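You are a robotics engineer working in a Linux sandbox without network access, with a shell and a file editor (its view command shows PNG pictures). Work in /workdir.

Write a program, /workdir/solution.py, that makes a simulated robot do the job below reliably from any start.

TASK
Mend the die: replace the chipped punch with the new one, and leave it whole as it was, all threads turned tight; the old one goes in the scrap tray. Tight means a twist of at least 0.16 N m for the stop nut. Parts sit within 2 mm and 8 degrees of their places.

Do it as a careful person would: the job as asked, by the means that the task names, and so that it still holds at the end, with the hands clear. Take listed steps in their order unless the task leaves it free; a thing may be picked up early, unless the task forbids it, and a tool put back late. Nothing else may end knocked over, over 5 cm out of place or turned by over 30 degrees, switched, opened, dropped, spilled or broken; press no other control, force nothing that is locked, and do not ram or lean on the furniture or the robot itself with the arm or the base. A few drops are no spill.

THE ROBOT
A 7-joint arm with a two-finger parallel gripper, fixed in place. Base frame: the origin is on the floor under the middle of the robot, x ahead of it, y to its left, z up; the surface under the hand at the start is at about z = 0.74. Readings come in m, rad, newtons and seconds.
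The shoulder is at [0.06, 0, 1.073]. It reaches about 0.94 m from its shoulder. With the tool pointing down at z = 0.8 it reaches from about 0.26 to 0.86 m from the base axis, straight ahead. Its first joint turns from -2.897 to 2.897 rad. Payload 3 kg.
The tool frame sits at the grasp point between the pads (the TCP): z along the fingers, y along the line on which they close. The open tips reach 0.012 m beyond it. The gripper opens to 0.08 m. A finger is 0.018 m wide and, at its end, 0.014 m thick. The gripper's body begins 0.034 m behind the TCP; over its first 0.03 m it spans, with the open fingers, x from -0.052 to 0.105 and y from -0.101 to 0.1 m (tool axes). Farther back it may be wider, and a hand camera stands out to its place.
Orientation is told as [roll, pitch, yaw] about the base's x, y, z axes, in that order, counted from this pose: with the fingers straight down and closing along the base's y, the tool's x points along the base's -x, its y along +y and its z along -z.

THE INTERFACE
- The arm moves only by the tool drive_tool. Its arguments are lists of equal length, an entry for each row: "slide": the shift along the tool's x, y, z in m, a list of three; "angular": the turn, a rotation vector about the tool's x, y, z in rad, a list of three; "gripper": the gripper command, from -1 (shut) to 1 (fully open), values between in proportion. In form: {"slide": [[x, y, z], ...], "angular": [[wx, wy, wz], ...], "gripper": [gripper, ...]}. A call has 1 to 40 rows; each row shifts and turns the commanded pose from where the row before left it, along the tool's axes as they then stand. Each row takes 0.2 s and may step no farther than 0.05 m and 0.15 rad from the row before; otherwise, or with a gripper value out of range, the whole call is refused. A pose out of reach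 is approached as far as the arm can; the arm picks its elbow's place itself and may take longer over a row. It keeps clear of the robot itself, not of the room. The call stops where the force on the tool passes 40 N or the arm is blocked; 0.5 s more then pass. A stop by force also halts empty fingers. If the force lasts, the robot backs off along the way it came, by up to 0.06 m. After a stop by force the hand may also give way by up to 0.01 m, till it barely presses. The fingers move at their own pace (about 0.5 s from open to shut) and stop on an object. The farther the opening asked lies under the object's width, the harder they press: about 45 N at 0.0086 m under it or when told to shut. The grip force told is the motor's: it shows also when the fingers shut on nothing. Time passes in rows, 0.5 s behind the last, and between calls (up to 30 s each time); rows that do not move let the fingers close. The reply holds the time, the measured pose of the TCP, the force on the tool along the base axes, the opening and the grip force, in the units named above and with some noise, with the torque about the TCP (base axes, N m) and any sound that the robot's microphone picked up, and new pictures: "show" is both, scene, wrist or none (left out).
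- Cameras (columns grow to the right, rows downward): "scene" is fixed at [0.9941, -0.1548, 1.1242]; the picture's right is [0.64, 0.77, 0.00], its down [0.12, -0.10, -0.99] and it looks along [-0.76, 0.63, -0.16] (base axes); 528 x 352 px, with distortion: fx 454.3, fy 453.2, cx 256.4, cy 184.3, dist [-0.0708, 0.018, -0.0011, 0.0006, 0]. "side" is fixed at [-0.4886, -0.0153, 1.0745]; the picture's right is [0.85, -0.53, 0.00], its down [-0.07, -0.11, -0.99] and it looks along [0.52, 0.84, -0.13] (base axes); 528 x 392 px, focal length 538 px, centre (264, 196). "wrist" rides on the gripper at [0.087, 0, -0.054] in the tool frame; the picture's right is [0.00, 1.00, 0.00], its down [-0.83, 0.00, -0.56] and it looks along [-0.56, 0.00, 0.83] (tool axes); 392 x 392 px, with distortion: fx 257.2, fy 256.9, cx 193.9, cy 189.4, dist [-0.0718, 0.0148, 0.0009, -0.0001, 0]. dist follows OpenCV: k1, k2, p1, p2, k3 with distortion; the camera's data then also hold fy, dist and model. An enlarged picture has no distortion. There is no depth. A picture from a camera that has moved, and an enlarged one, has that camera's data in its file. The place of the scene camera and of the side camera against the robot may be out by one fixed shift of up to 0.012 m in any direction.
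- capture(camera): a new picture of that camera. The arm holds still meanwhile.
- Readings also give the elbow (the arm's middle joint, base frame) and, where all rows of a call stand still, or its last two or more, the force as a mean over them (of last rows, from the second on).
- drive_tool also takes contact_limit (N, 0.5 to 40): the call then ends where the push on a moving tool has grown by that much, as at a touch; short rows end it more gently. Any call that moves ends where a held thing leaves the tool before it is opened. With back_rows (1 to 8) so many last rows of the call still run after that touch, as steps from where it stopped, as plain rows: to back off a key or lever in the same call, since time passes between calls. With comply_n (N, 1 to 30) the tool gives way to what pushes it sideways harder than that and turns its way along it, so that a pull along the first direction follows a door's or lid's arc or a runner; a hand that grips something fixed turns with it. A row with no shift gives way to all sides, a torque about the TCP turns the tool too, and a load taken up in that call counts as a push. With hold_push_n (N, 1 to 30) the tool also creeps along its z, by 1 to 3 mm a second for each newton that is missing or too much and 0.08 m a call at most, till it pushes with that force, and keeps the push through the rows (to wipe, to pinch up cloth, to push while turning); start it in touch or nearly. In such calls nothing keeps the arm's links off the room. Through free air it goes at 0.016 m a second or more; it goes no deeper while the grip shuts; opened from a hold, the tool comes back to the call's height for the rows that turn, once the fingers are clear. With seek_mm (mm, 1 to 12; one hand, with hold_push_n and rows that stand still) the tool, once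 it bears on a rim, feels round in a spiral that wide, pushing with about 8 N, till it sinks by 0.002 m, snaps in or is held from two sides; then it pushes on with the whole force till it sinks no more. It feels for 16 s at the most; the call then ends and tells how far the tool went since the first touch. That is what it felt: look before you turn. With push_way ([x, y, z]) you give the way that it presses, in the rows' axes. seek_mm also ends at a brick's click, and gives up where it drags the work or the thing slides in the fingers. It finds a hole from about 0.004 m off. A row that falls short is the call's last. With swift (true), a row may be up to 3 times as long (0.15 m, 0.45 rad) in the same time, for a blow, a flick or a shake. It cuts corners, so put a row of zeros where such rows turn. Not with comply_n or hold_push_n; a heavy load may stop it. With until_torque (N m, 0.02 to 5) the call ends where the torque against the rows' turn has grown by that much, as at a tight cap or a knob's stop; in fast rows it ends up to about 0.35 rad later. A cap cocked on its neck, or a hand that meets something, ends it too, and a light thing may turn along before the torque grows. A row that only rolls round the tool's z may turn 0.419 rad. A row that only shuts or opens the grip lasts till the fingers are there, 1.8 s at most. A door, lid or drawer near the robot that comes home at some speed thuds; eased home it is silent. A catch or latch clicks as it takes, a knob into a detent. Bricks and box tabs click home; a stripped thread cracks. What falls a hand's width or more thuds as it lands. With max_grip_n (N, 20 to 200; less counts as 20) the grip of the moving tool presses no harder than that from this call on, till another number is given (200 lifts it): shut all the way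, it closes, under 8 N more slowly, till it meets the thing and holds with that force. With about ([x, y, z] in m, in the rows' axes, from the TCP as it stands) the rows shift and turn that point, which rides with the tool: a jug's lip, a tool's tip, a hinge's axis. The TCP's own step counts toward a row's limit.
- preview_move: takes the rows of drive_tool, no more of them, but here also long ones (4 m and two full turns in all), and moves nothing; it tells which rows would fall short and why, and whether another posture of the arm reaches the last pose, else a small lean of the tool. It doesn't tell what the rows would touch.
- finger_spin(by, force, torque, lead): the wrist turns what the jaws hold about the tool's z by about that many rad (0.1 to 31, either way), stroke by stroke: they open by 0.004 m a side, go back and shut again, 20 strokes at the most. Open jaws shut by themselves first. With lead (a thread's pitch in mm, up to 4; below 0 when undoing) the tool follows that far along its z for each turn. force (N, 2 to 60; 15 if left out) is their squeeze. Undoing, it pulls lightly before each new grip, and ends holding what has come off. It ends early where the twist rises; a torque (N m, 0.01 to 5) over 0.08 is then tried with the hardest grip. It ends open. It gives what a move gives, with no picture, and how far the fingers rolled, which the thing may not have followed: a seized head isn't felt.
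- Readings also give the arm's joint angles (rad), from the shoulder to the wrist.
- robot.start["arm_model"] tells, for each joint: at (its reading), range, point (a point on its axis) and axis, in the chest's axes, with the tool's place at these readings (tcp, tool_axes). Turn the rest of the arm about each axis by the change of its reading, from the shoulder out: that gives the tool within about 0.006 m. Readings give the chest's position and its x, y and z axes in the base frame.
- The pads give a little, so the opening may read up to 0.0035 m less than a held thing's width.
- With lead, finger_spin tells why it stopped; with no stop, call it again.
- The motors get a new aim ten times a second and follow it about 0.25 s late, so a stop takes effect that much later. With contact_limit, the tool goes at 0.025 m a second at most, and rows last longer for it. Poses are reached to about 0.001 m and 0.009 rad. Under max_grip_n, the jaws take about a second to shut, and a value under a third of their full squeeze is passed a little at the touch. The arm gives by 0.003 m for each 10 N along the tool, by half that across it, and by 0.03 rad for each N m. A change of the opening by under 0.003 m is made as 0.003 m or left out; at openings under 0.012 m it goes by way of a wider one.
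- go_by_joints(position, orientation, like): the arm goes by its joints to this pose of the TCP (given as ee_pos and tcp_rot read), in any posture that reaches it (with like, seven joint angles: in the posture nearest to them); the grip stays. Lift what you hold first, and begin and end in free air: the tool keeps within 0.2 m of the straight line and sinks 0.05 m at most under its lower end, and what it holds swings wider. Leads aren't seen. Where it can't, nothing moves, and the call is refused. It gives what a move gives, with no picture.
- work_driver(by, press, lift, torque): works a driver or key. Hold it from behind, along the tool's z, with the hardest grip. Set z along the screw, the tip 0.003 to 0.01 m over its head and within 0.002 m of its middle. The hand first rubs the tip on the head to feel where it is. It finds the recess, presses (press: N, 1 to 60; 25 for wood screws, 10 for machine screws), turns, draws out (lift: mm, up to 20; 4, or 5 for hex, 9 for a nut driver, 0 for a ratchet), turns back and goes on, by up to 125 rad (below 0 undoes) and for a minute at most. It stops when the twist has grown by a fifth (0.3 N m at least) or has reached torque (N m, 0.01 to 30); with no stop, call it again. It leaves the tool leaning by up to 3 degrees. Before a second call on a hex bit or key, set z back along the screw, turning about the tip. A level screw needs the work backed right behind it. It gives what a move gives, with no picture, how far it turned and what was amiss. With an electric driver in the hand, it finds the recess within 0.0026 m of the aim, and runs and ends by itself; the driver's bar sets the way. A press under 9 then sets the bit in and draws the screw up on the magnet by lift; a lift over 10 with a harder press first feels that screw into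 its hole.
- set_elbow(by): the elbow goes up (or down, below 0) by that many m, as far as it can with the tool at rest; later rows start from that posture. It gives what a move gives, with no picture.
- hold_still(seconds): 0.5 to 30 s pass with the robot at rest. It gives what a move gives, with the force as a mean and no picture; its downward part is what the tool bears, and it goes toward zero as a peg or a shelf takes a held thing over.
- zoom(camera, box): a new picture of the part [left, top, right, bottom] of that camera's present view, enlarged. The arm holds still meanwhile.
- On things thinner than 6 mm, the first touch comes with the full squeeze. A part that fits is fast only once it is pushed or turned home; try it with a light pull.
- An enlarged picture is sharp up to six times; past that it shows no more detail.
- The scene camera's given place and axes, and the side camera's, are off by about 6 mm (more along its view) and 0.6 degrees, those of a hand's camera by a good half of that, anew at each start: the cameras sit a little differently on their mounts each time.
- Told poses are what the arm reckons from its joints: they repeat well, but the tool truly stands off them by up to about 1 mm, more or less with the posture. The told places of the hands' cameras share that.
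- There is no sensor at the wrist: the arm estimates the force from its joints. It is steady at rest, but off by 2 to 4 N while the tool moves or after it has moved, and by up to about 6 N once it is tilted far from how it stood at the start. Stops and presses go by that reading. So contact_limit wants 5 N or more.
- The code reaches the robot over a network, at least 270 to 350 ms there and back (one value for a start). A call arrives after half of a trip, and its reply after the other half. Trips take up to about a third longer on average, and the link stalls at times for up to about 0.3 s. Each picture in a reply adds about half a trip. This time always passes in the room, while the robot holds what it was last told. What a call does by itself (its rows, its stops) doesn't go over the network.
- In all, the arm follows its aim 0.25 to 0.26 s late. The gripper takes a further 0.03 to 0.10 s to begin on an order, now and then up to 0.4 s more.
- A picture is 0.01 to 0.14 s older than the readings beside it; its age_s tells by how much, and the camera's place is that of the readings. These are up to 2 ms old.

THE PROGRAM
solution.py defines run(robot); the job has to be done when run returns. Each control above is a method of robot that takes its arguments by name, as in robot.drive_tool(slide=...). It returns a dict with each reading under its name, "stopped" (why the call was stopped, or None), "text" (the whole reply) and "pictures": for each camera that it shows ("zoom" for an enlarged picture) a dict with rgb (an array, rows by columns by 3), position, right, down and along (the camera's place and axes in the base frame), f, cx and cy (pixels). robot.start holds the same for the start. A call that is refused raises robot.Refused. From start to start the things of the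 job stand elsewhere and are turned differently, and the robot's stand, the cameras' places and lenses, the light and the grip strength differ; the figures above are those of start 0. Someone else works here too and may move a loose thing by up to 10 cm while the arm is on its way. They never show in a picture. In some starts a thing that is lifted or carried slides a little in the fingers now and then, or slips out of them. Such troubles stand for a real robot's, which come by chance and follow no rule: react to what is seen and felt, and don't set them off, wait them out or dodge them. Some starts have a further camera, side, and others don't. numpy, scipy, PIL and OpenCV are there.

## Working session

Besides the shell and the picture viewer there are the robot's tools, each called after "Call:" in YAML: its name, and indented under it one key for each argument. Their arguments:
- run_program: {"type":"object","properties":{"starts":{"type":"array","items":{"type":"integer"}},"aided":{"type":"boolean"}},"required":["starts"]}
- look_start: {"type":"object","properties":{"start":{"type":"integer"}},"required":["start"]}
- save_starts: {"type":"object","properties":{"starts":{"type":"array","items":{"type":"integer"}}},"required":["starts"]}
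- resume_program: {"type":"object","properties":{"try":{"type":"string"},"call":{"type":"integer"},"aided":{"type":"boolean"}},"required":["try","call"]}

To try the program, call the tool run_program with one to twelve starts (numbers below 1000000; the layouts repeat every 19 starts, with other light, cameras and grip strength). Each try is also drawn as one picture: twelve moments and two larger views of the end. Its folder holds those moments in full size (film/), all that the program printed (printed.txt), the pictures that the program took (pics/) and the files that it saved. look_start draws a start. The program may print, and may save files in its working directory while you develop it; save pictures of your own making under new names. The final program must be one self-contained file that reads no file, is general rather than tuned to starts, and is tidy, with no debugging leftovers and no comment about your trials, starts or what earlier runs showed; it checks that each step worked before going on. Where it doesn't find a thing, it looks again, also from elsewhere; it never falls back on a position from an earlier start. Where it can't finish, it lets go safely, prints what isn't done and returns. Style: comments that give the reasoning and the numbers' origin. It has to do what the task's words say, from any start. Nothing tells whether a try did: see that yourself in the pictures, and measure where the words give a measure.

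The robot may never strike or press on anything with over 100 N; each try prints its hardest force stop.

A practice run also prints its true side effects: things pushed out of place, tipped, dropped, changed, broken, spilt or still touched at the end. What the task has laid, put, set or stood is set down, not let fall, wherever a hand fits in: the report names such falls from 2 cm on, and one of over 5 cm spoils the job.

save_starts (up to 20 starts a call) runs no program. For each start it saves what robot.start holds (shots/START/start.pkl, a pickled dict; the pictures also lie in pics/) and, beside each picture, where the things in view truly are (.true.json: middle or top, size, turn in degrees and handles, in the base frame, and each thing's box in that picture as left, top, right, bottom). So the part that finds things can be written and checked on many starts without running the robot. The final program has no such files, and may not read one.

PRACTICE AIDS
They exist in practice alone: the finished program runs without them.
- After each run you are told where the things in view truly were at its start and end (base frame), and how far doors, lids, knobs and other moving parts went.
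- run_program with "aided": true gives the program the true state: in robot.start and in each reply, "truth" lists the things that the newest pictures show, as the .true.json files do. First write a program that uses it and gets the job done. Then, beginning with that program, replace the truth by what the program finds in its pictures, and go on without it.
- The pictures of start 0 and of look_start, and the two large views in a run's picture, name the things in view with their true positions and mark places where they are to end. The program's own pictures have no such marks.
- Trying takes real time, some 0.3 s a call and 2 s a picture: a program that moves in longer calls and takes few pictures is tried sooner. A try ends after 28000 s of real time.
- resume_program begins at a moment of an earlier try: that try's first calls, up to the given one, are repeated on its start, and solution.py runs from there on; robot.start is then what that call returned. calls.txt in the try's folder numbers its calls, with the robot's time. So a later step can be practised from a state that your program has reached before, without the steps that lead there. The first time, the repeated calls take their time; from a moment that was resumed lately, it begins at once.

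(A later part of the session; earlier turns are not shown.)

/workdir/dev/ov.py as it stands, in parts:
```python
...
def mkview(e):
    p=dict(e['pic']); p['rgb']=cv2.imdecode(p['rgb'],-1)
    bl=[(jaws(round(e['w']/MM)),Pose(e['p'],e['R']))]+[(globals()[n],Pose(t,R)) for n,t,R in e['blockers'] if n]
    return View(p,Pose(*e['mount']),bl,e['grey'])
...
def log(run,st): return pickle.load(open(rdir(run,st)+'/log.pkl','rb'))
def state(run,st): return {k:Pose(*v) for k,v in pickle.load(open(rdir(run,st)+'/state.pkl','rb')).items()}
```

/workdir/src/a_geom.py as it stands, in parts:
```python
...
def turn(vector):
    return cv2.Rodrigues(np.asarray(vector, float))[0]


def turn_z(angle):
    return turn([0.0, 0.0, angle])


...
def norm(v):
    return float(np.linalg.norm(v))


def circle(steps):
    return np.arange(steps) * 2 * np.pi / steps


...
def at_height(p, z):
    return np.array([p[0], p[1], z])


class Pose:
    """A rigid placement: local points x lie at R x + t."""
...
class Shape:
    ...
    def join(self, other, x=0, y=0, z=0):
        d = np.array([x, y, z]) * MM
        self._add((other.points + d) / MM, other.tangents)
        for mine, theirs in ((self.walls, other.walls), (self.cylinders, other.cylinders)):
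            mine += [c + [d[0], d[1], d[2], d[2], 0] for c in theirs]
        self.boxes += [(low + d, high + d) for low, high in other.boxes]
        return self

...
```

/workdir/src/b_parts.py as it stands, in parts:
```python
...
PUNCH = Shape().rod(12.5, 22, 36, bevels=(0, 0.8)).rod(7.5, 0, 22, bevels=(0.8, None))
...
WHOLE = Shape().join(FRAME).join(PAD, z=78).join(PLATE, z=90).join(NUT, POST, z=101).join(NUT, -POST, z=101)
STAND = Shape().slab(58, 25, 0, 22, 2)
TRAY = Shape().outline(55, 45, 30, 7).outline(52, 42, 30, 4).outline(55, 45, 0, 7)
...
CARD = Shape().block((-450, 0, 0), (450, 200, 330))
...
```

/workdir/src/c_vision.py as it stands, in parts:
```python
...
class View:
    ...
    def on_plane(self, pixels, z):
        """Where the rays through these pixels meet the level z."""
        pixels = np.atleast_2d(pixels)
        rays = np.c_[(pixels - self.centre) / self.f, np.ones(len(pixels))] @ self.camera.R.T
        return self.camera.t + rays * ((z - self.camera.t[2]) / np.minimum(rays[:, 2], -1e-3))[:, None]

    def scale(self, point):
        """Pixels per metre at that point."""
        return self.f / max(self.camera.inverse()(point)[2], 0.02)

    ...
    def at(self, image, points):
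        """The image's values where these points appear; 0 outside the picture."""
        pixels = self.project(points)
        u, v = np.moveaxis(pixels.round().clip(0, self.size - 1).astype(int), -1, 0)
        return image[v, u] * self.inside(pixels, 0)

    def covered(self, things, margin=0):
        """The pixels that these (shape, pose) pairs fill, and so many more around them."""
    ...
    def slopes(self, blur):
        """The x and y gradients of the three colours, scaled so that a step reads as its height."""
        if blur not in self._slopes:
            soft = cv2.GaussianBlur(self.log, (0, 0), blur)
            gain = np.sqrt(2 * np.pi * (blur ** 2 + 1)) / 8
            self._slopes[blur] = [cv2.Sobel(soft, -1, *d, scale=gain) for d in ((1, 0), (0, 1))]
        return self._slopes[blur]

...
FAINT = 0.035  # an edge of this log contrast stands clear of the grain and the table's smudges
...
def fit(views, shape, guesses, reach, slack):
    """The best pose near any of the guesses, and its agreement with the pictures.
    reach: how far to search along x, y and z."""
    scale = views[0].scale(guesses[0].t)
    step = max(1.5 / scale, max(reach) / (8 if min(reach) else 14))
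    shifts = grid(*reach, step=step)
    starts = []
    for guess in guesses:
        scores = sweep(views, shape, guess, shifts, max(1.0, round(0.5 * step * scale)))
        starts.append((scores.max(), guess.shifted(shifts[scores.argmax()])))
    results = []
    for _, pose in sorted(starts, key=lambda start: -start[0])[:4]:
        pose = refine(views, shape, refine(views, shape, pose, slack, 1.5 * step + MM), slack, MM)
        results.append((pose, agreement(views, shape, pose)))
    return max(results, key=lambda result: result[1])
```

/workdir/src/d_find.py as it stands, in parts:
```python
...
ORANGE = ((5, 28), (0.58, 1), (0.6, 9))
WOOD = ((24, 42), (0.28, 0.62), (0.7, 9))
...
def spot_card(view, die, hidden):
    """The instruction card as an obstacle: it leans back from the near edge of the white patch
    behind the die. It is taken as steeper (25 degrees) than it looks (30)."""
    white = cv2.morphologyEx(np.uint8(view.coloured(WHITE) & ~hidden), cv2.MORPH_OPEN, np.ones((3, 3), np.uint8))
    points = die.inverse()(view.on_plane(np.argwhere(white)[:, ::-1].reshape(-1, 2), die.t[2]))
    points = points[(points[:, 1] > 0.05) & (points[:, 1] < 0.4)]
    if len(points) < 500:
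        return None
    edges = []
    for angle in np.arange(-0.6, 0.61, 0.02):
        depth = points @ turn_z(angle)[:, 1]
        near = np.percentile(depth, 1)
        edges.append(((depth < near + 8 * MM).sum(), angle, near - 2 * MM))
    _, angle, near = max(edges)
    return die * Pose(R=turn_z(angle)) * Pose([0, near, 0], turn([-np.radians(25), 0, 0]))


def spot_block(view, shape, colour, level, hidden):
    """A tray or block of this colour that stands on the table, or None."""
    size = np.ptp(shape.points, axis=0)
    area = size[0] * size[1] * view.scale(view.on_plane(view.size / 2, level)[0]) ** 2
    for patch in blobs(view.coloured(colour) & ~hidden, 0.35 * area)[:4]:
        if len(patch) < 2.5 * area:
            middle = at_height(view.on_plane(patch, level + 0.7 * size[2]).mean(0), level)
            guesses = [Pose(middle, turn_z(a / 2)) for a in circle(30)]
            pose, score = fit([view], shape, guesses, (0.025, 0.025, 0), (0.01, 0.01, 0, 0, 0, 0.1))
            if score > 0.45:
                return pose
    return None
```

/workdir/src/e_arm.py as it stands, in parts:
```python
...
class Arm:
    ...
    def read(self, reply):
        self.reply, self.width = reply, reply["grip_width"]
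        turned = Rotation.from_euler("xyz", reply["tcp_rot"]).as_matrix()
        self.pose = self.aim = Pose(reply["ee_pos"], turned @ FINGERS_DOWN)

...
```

View /workdir/pics/a.png

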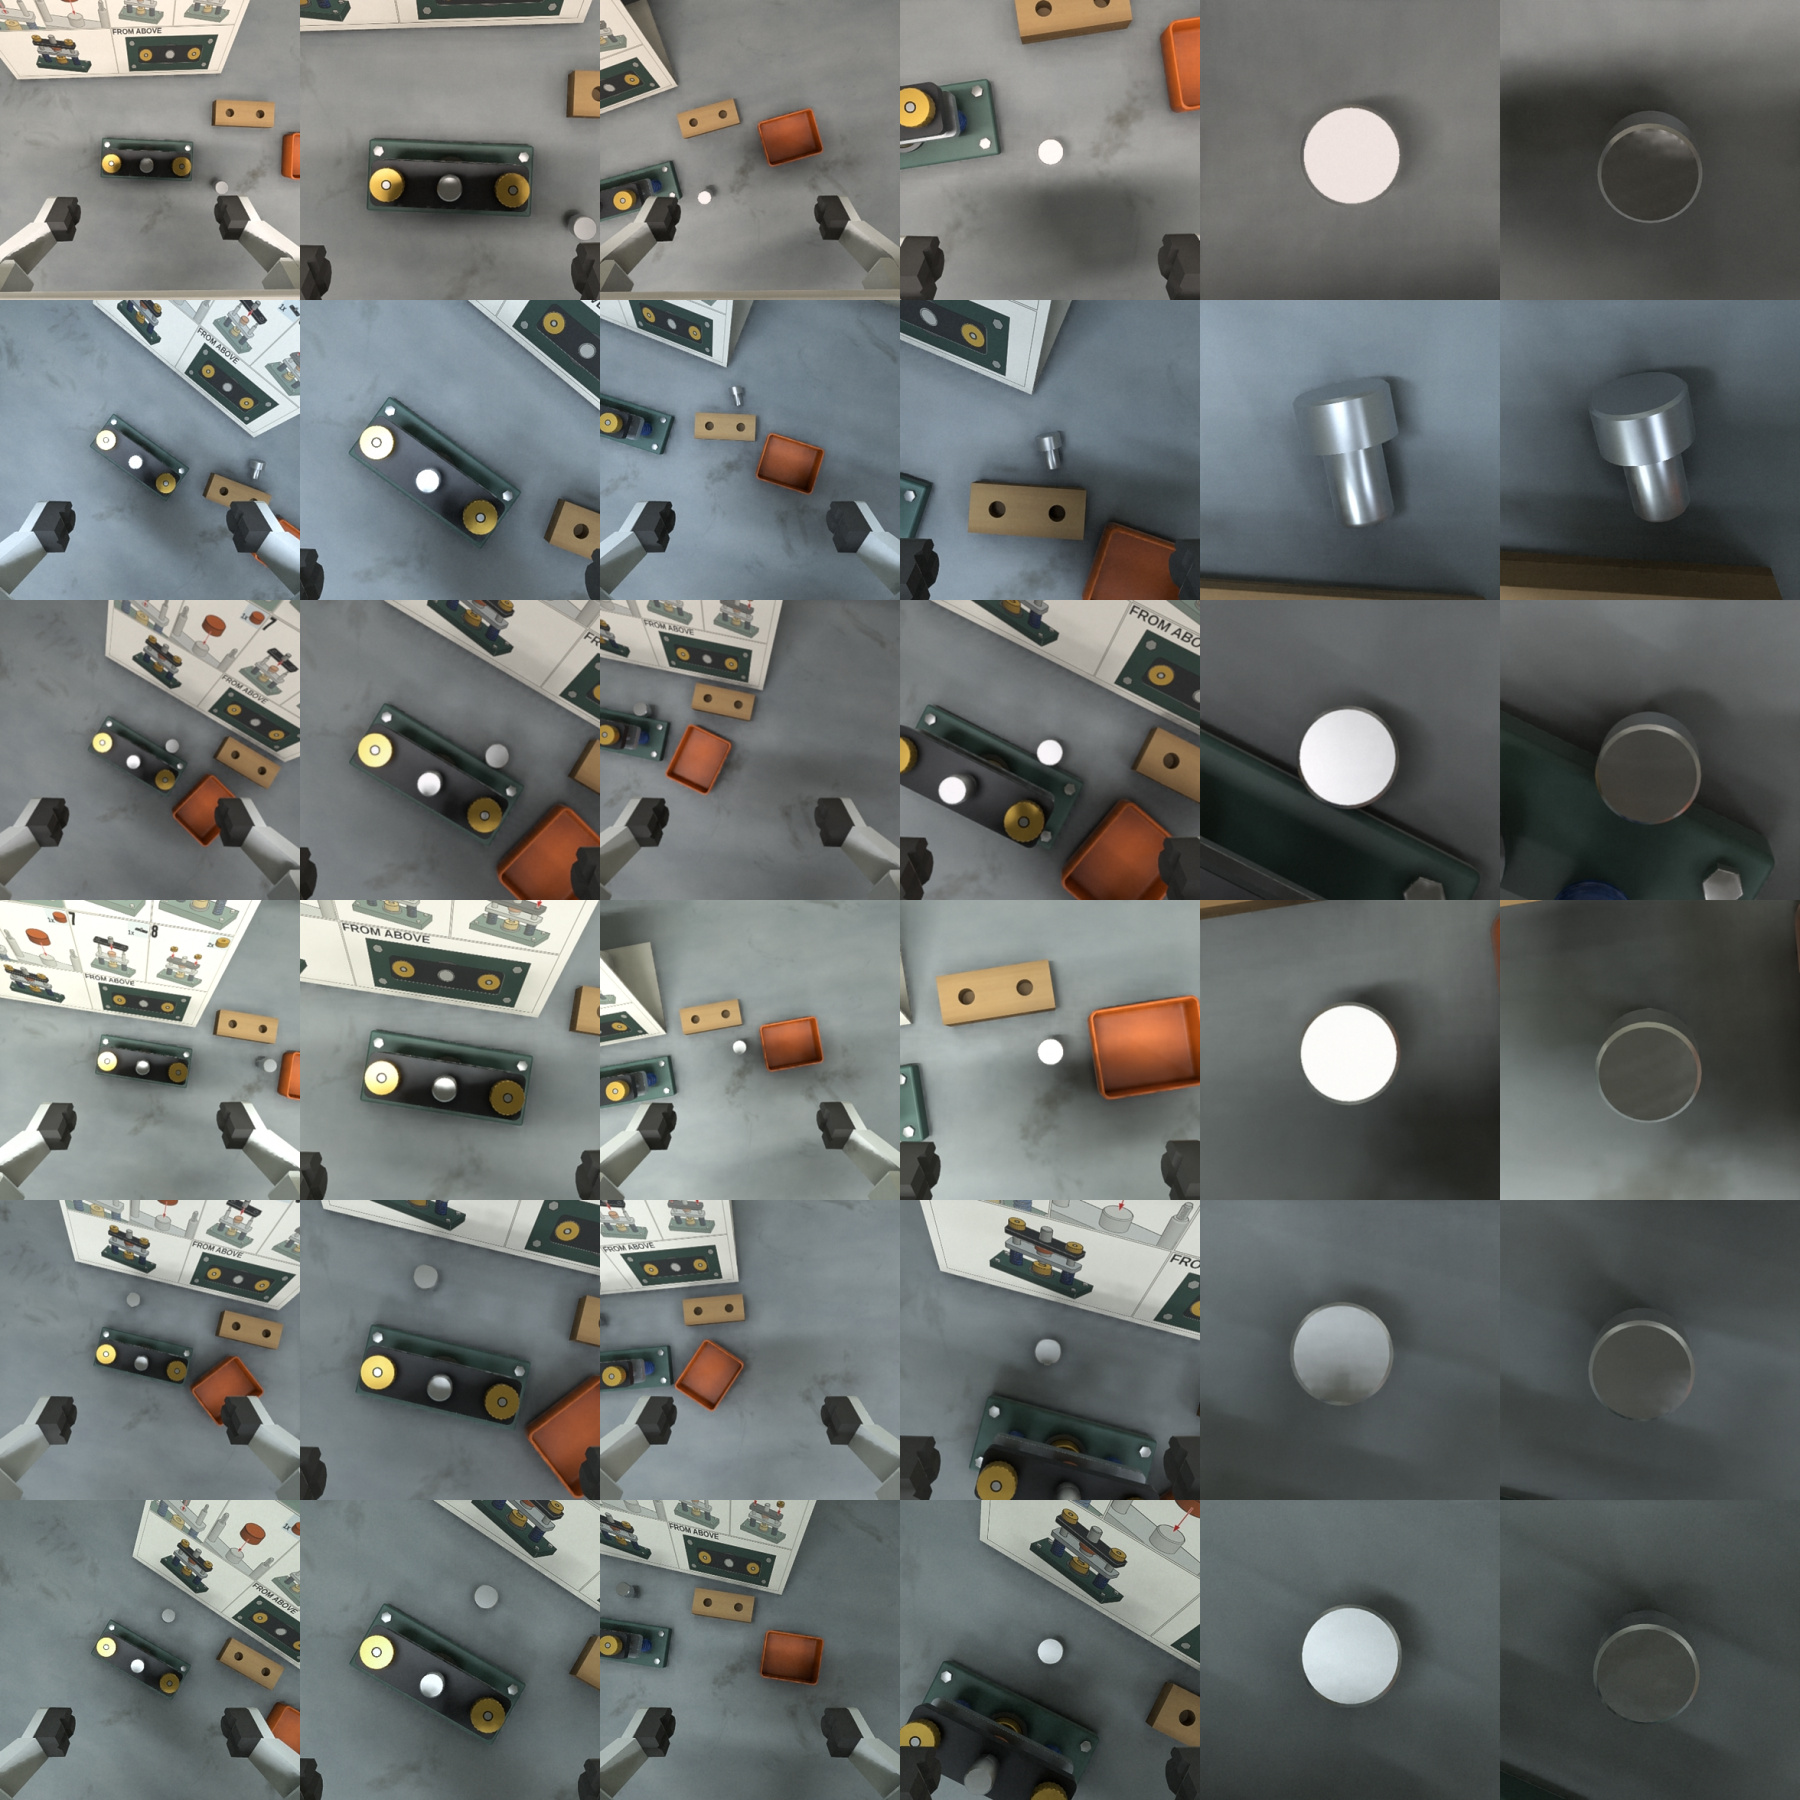

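```bash
cd /workdir && cat >> src/d_find.py <<'E'


def sharpness(view):
    """0 to 1 for each pixel: how crisp an edge runs there. Smudges and shadows are soft."""
    fine, coarse = (np.sqrt((gx ** 2 + gy ** 2).mean(-1)) for gx, gy in (view.slopes(1.0), view.slopes(3.0)))
    crisp = (fine - 0.4 * coarse).clip(0)
    return crisp ** 2 / (crisp ** 2 + FAINT ** 2)


def odd_spots(view, hidden, level, most):
    """Places with crisp edges that no known thing explains, the likeliest first."""
    size = 0.012 * view.scale(view.on_plane(view.size / 2, level)[0])
    density = cv2.GaussianBlur(np.float32(sharpness(view) * ~hidden), (0, 0), size)
    spots = []
    while len(spots) < most:
        _, peak, _, pixel = cv2.minMaxLoc(density)
        if peak < 0.03:
            break
        spots.append((peak, view.on_plane(pixel, level)[0]))
        cv2.circle(density, pixel, int(2.5 * size), 0, -1)
    return spots


def resting(shape, middle, level, tilt=0.0, heading=0.0):
    """The shape's pose when it rests on that level, tipped so far about its y, around that point."""
    R = turn_z(heading) @ turn([0, tilt, 0])
    points = shape.points @ R.T
    low, high = points.min(0), points.max(0)
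    return Pose(at_height(middle - (low + high) / 2, level - low[2]), R)
E
cat > dev/t7.py <<'E'
exec(open('dev/ov.py').read())
for st in (19,21,22,23,24,25,26,27,28,29):
    L=log('015',st); die=state('015',st)['die']; T=np.array([t for e in L if e['truth'] for t in e['truth'] if t['name']=='punch'][-1]['centre'])
    v=mkview(L[7]); hid=v.covered(v.blockers,2); known=[(CARD,spot_card(v,die,hid))]
    v=mkview(L[9]); hid=v.covered(v.blockers,2)
    known+=[(TRAY,spot_block(v,TRAY,ORANGE,die.t[2],hid)),(STAND,spot_block(v,STAND,WOOD,die.t[2],hid)),(WHOLE,die)]
    out=f'{st}'
    for i in (7,9,8,10):
        v=mkview(L[i]); hid=v.covered(v.blockers[:1],6)|v.covered(known,3)
        out+=' | '+' '.join(f"{p:.2f}{'*' if norm((q-T)[:2])<0.02 else ''}" for p,q in odd_spots(v,hid,0.76,6))
    print(out)
    out='   '
    for i in (12,-1):
        v=mkview(L[i]); v.blockers+=known; t=time.time()
        for tilts in ([(0,0)],[(np.pi,0)],[(1.4,a) for a in circle(16)]):
            p,sc=fit([v],PUNCH,[resting(PUNCH,T+[0.008,-0.005,0],die.t[2],*x) for x in tilts],(0.02,0.02,0),(0.005,0.005,0.001,*[0.15*(len(tilts)>1)]*3))
            out+=f' {sc:.2f}({norm((p([0,0,0.018])-T)[:2])*1000:.1f},{np.degrees(p.tilt):.0f})'
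        out+=f' {time.time()-t:.1f}s |'
    print(out)
E
python dev/t7.py
```

```text
19 | 0.37* 0.33 0.31 0.25 0.25 0.24 | 0.43* 0.31 0.30 0.30 0.23 0.23 | 0.30* 0.15 0.15 0.13 0.11 0.10 | 0.29* 0.21 0.18 0.17 0.14 0.14
    0.90(1.0,0) 0.35(1.0,180) 0.28(6.4,85) 3.1s | 0.87(0.7,0) 0.39(5.3,180) 0.38(2.0,86) 3.0s |
21 | 0.38* 0.27 0.22 0.21 0.18 0.18 | 0.47* 0.29 0.27 0.26 0.25 0.23 | 0.24* 0.12 0.11 0.11 0.10 0.10 | 0.31* 0.19 0.17 0.14 0.14 0.12
    0.86(0.7,0) 0.39(0.2,180) 0.34(9.8,74) 3.0s | 0.72(0.7,0) 0.24(7.5,180) 0.42(16.7,74) 3.0s |
22 | 0.22 0.22 0.19 0.17 0.17 0.16 | 0.39* 0.27 0.25 0.25 0.23* 0.21 | 0.15 0.13 0.12 0.12 0.11 0.11 | 0.27* 0.17 0.15 0.14* 0.14 0.13
    0.94(2.9,0) 0.35(3.3,180) 0.29(4.8,87) 3.1s | 0.82(2.8,0) 0.40(4.4,180) 0.38(18.0,81) 3.3s |
23 | 0.57* 0.36 0.29 0.26 0.25 0.24 | 0.61* 0.31 0.30 0.30 0.29 0.26 | 0.16 0.15 0.12 0.12 0.11 0.10 | 0.46* 0.20 0.19 0.19 0.18 0.17
    0.36(9.6,0) 0.29(8.5,180) 0.51(5.1,76) 3.2s | 0.47(14.6,0) 0.47(9.2,180) 0.74(0.7,75) 3.1s |
24 | 0.31* 0.23 0.23 0.19 0.19 0.18 | 0.40* 0.24 0.24 0.23 0.22 0.21 | 0.22* 0.13 0.11 0.10 0.10 0.10 | 0.17 0.15 0.14 0.13 0.12 0.12
    0.92(0.7,0) 0.16(6.0,180) 0.43(6.6,82) 3.2s | 0.91(1.3,0) 0.38(6.3,180) 0.55(15.4,68) 3.4s |
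25 | 0.44* 0.30 0.28 0.27 0.20 0.18 | 0.43* 0.28 0.28 0.28 0.27 0.21 | 0.13 0.11 0.09 0.08 0.08 0.07 | 0.28* 0.17 0.16 0.15 0.15 0.13
    0.93(1.1,0) 0.35(0.6,180) 0.33(5.9,87) 3.3s | 0.89(0.9,0) 0.35(6.8,180) 0.47(15.0,69) 3.2s |
26 | 0.37* 0.29 0.23 0.20 0.19 0.19 | 0.44* 0.28 0.24 0.21 0.19 0.17 | 0.25* 0.14 0.14 0.13 0.13 0.13 | 0.14 0.13 0.12 0.12 0.12 0.12
    0.75(1.7,0) 0.25(7.4,180) 0.30(9.2,86) 3.3s | 0.74(2.4,0) 0.33(6.5,180) 0.38(11.8,71) 3.4s |
27 | 0.43* 0.34 0.28 0.28 0.28 0.27 | 0.34 0.32 0.31 0.29 0.28 0.27 | 0.33* 0.22 0.22 0.20 0.20 0.19 | 0.26 0.25 0.22 0.22 0.20 0.20
    0.87(1.3,0) 0.40(1.2,180) 0.31(6.2,85) 3.3s | 0.78(0.9,0) 0.36(7.3,180) 0.46(17.1,76) 3.2s |
28 | 0.43* 0.25 0.25 0.24 0.20 0.20 | 0.31 0.29 0.25 0.22 0.20 0.19 | 0.39* 0.14 0.13 0.12 0.09 0.09 | 0.17 0.17 0.17* 0.14 0.14 0.12
    0.90(1.8,0) 0.34(1.3,180) 0.31(5.4,88) 3.4s | 0.83(1.5,0) 0.36(6.8,180) 0.46(16.3,72) 3.4s |
29 | 0.36* 0.26 0.26 0.26 0.24 0.23 | 0.48* 0.32 0.31 0.31 0.29 0.28 | 0.25* 0.18 0.16 0.16 0.16 0.15 | 0.20 0.20 0.19 0.18 0.16 0.15
    0.90(0.9,0) 0.22(6.0,180) 0.29(3.1,77) 3.5s | 0.83(1.6,0) 0.35(6.9,180) 0.46(16.1,73) 3.5s |
```

```bash
cd /workdir && python - <<'E'
s=open('src/d_find.py').read()
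a=s.index('def sharpness'); b=s.index('def resting')
s=s[:a]+'''def odd_spots(view, hidden, level):
    """Places with crisp edges that no known thing explains, the likeliest first. Smudges and
    shadows are soft: they show more on a coarse scale than on a fine one."""
    fine, coarse = (np.sqrt((gx ** 2 + gy ** 2).mean(-1)) for gx, gy in (view.slopes(1.2), view.slopes(3.5)))
    crisp = (fine - 0.4 * coarse - np.median(fine)).clip(0)
    size = 0.012 * view.scale(view.on_plane(view.size / 2, level)[0])
    density = cv2.GaussianBlur(np.float32(crisp ** 2 / (crisp ** 2 + FAINT ** 2) * ~hidden), (0, 0), size)
    spots = []
    while True:
        _, peak, _, pixel = cv2.minMaxLoc(density)
        if peak < 0.03:
            return spots
        spots.append((peak, view.on_plane(pixel, level)[0]))
        cv2.circle(density, pixel, int(2.5 * size), 0, -1)


'''+s[b:]
s=s.replace("""            if score > 0.45:
                return pose""","""            if score > 0.45 and view.at(~hidden, pose(shape.points)).mean() > 0.8:
                return pose""")
s=s.replace("np.radians(25)","np.radians(27)").replace("steeper (25 degrees)","steeper (27 degrees)")
open('src/d_find.py','w').write(s)
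s=open('src/c_vision.py').read()
s=s.replace("[:4]:\n        pose = refine","[:6]:\n        pose = refine")
open('src/c_vision.py','w').write(s)
E
sed -i 's/odd_spots(v,hid,0.76,6))/odd_spots(v,hid,0.76)[:5])/; s/for i in (12,-1):/for i in (12,-1)*(st==23):/; s/circle(16)/circle(24)/' dev/t7.py; python dev/t7.py | grep -v '^ *$'
```

```text
19 | 0.33* 0.15 0.15 0.13 0.11 | 0.42* 0.22* 0.15 0.15 0.13 | 0.27* 0.12 0.08 0.08 0.06 | 0.25* 0.11 0.10 0.07 0.06
21 | 0.32* 0.09 0.09 0.09 0.09 | 0.42* 0.15 0.14 0.14 0.14 | 0.19* 0.06 0.05 0.05 0.04 | 0.26* 0.11 0.10 0.06 0.05
22 | 0.11 0.11 0.09 0.09 0.09 | 0.36* 0.16 0.15 0.13 0.12 | 0.11 0.10* 0.08 0.08 0.06 | 0.22* 0.10 0.08 0.07 0.06
23 | 0.52* 0.20 0.18 0.17 0.14 | 0.58* 0.17 0.17 0.17 0.13 | 0.07 0.04 0.03 0.03 0.03 | 0.42* 0.14 0.12 0.12 0.09
    0.36(9.6,0) 0.29(8.5,180) 0.57(3.8,75) 4.9s | 0.47(14.6,0) 0.47(9.2,180) 0.75(0.9,76) 4.9s |
24 | 0.25* 0.07 0.07 0.07 0.06 | 0.35* 0.13 0.13 0.11 0.11 | 0.18* 0.05 0.05 0.05 0.04 | 0.10 0.09 0.09 0.09 0.07
25 | 0.41* 0.18 0.15 0.13 0.12 | 0.40* 0.19 0.15 0.14 0.13 |  | 0.24* 0.08 0.06 0.06 0.05
26 | 0.31* 0.13 0.13 0.12 0.10 | 0.36* 0.15 0.15 0.15 0.13 | 0.19* 0.07 0.06 0.06 0.06 | 0.10 0.08 0.08 0.07 0.06
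27 | 0.32* 0.10 0.09 0.09 0.08 | 0.11 0.11 0.10 0.09 0.09 | 0.24* 0.10 0.07 0.05 0.05 | 0.10 0.05 0.04 0.04 0.04
28 | 0.38* 0.13 0.12 0.10 0.10 | 0.17 0.16 0.16 0.13 0.12 | 0.34* 0.08 0.06 0.06 0.06 | 0.12* 0.12 0.06 0.05 0.05
29 | 0.30* 0.12 0.10 0.09 0.08 | 0.42* 0.15* 0.12 0.11 0.11 | 0.20* 0.07 0.05 0.05 0.04 | 0.10 0.05 0.04 0.04 0.03
```

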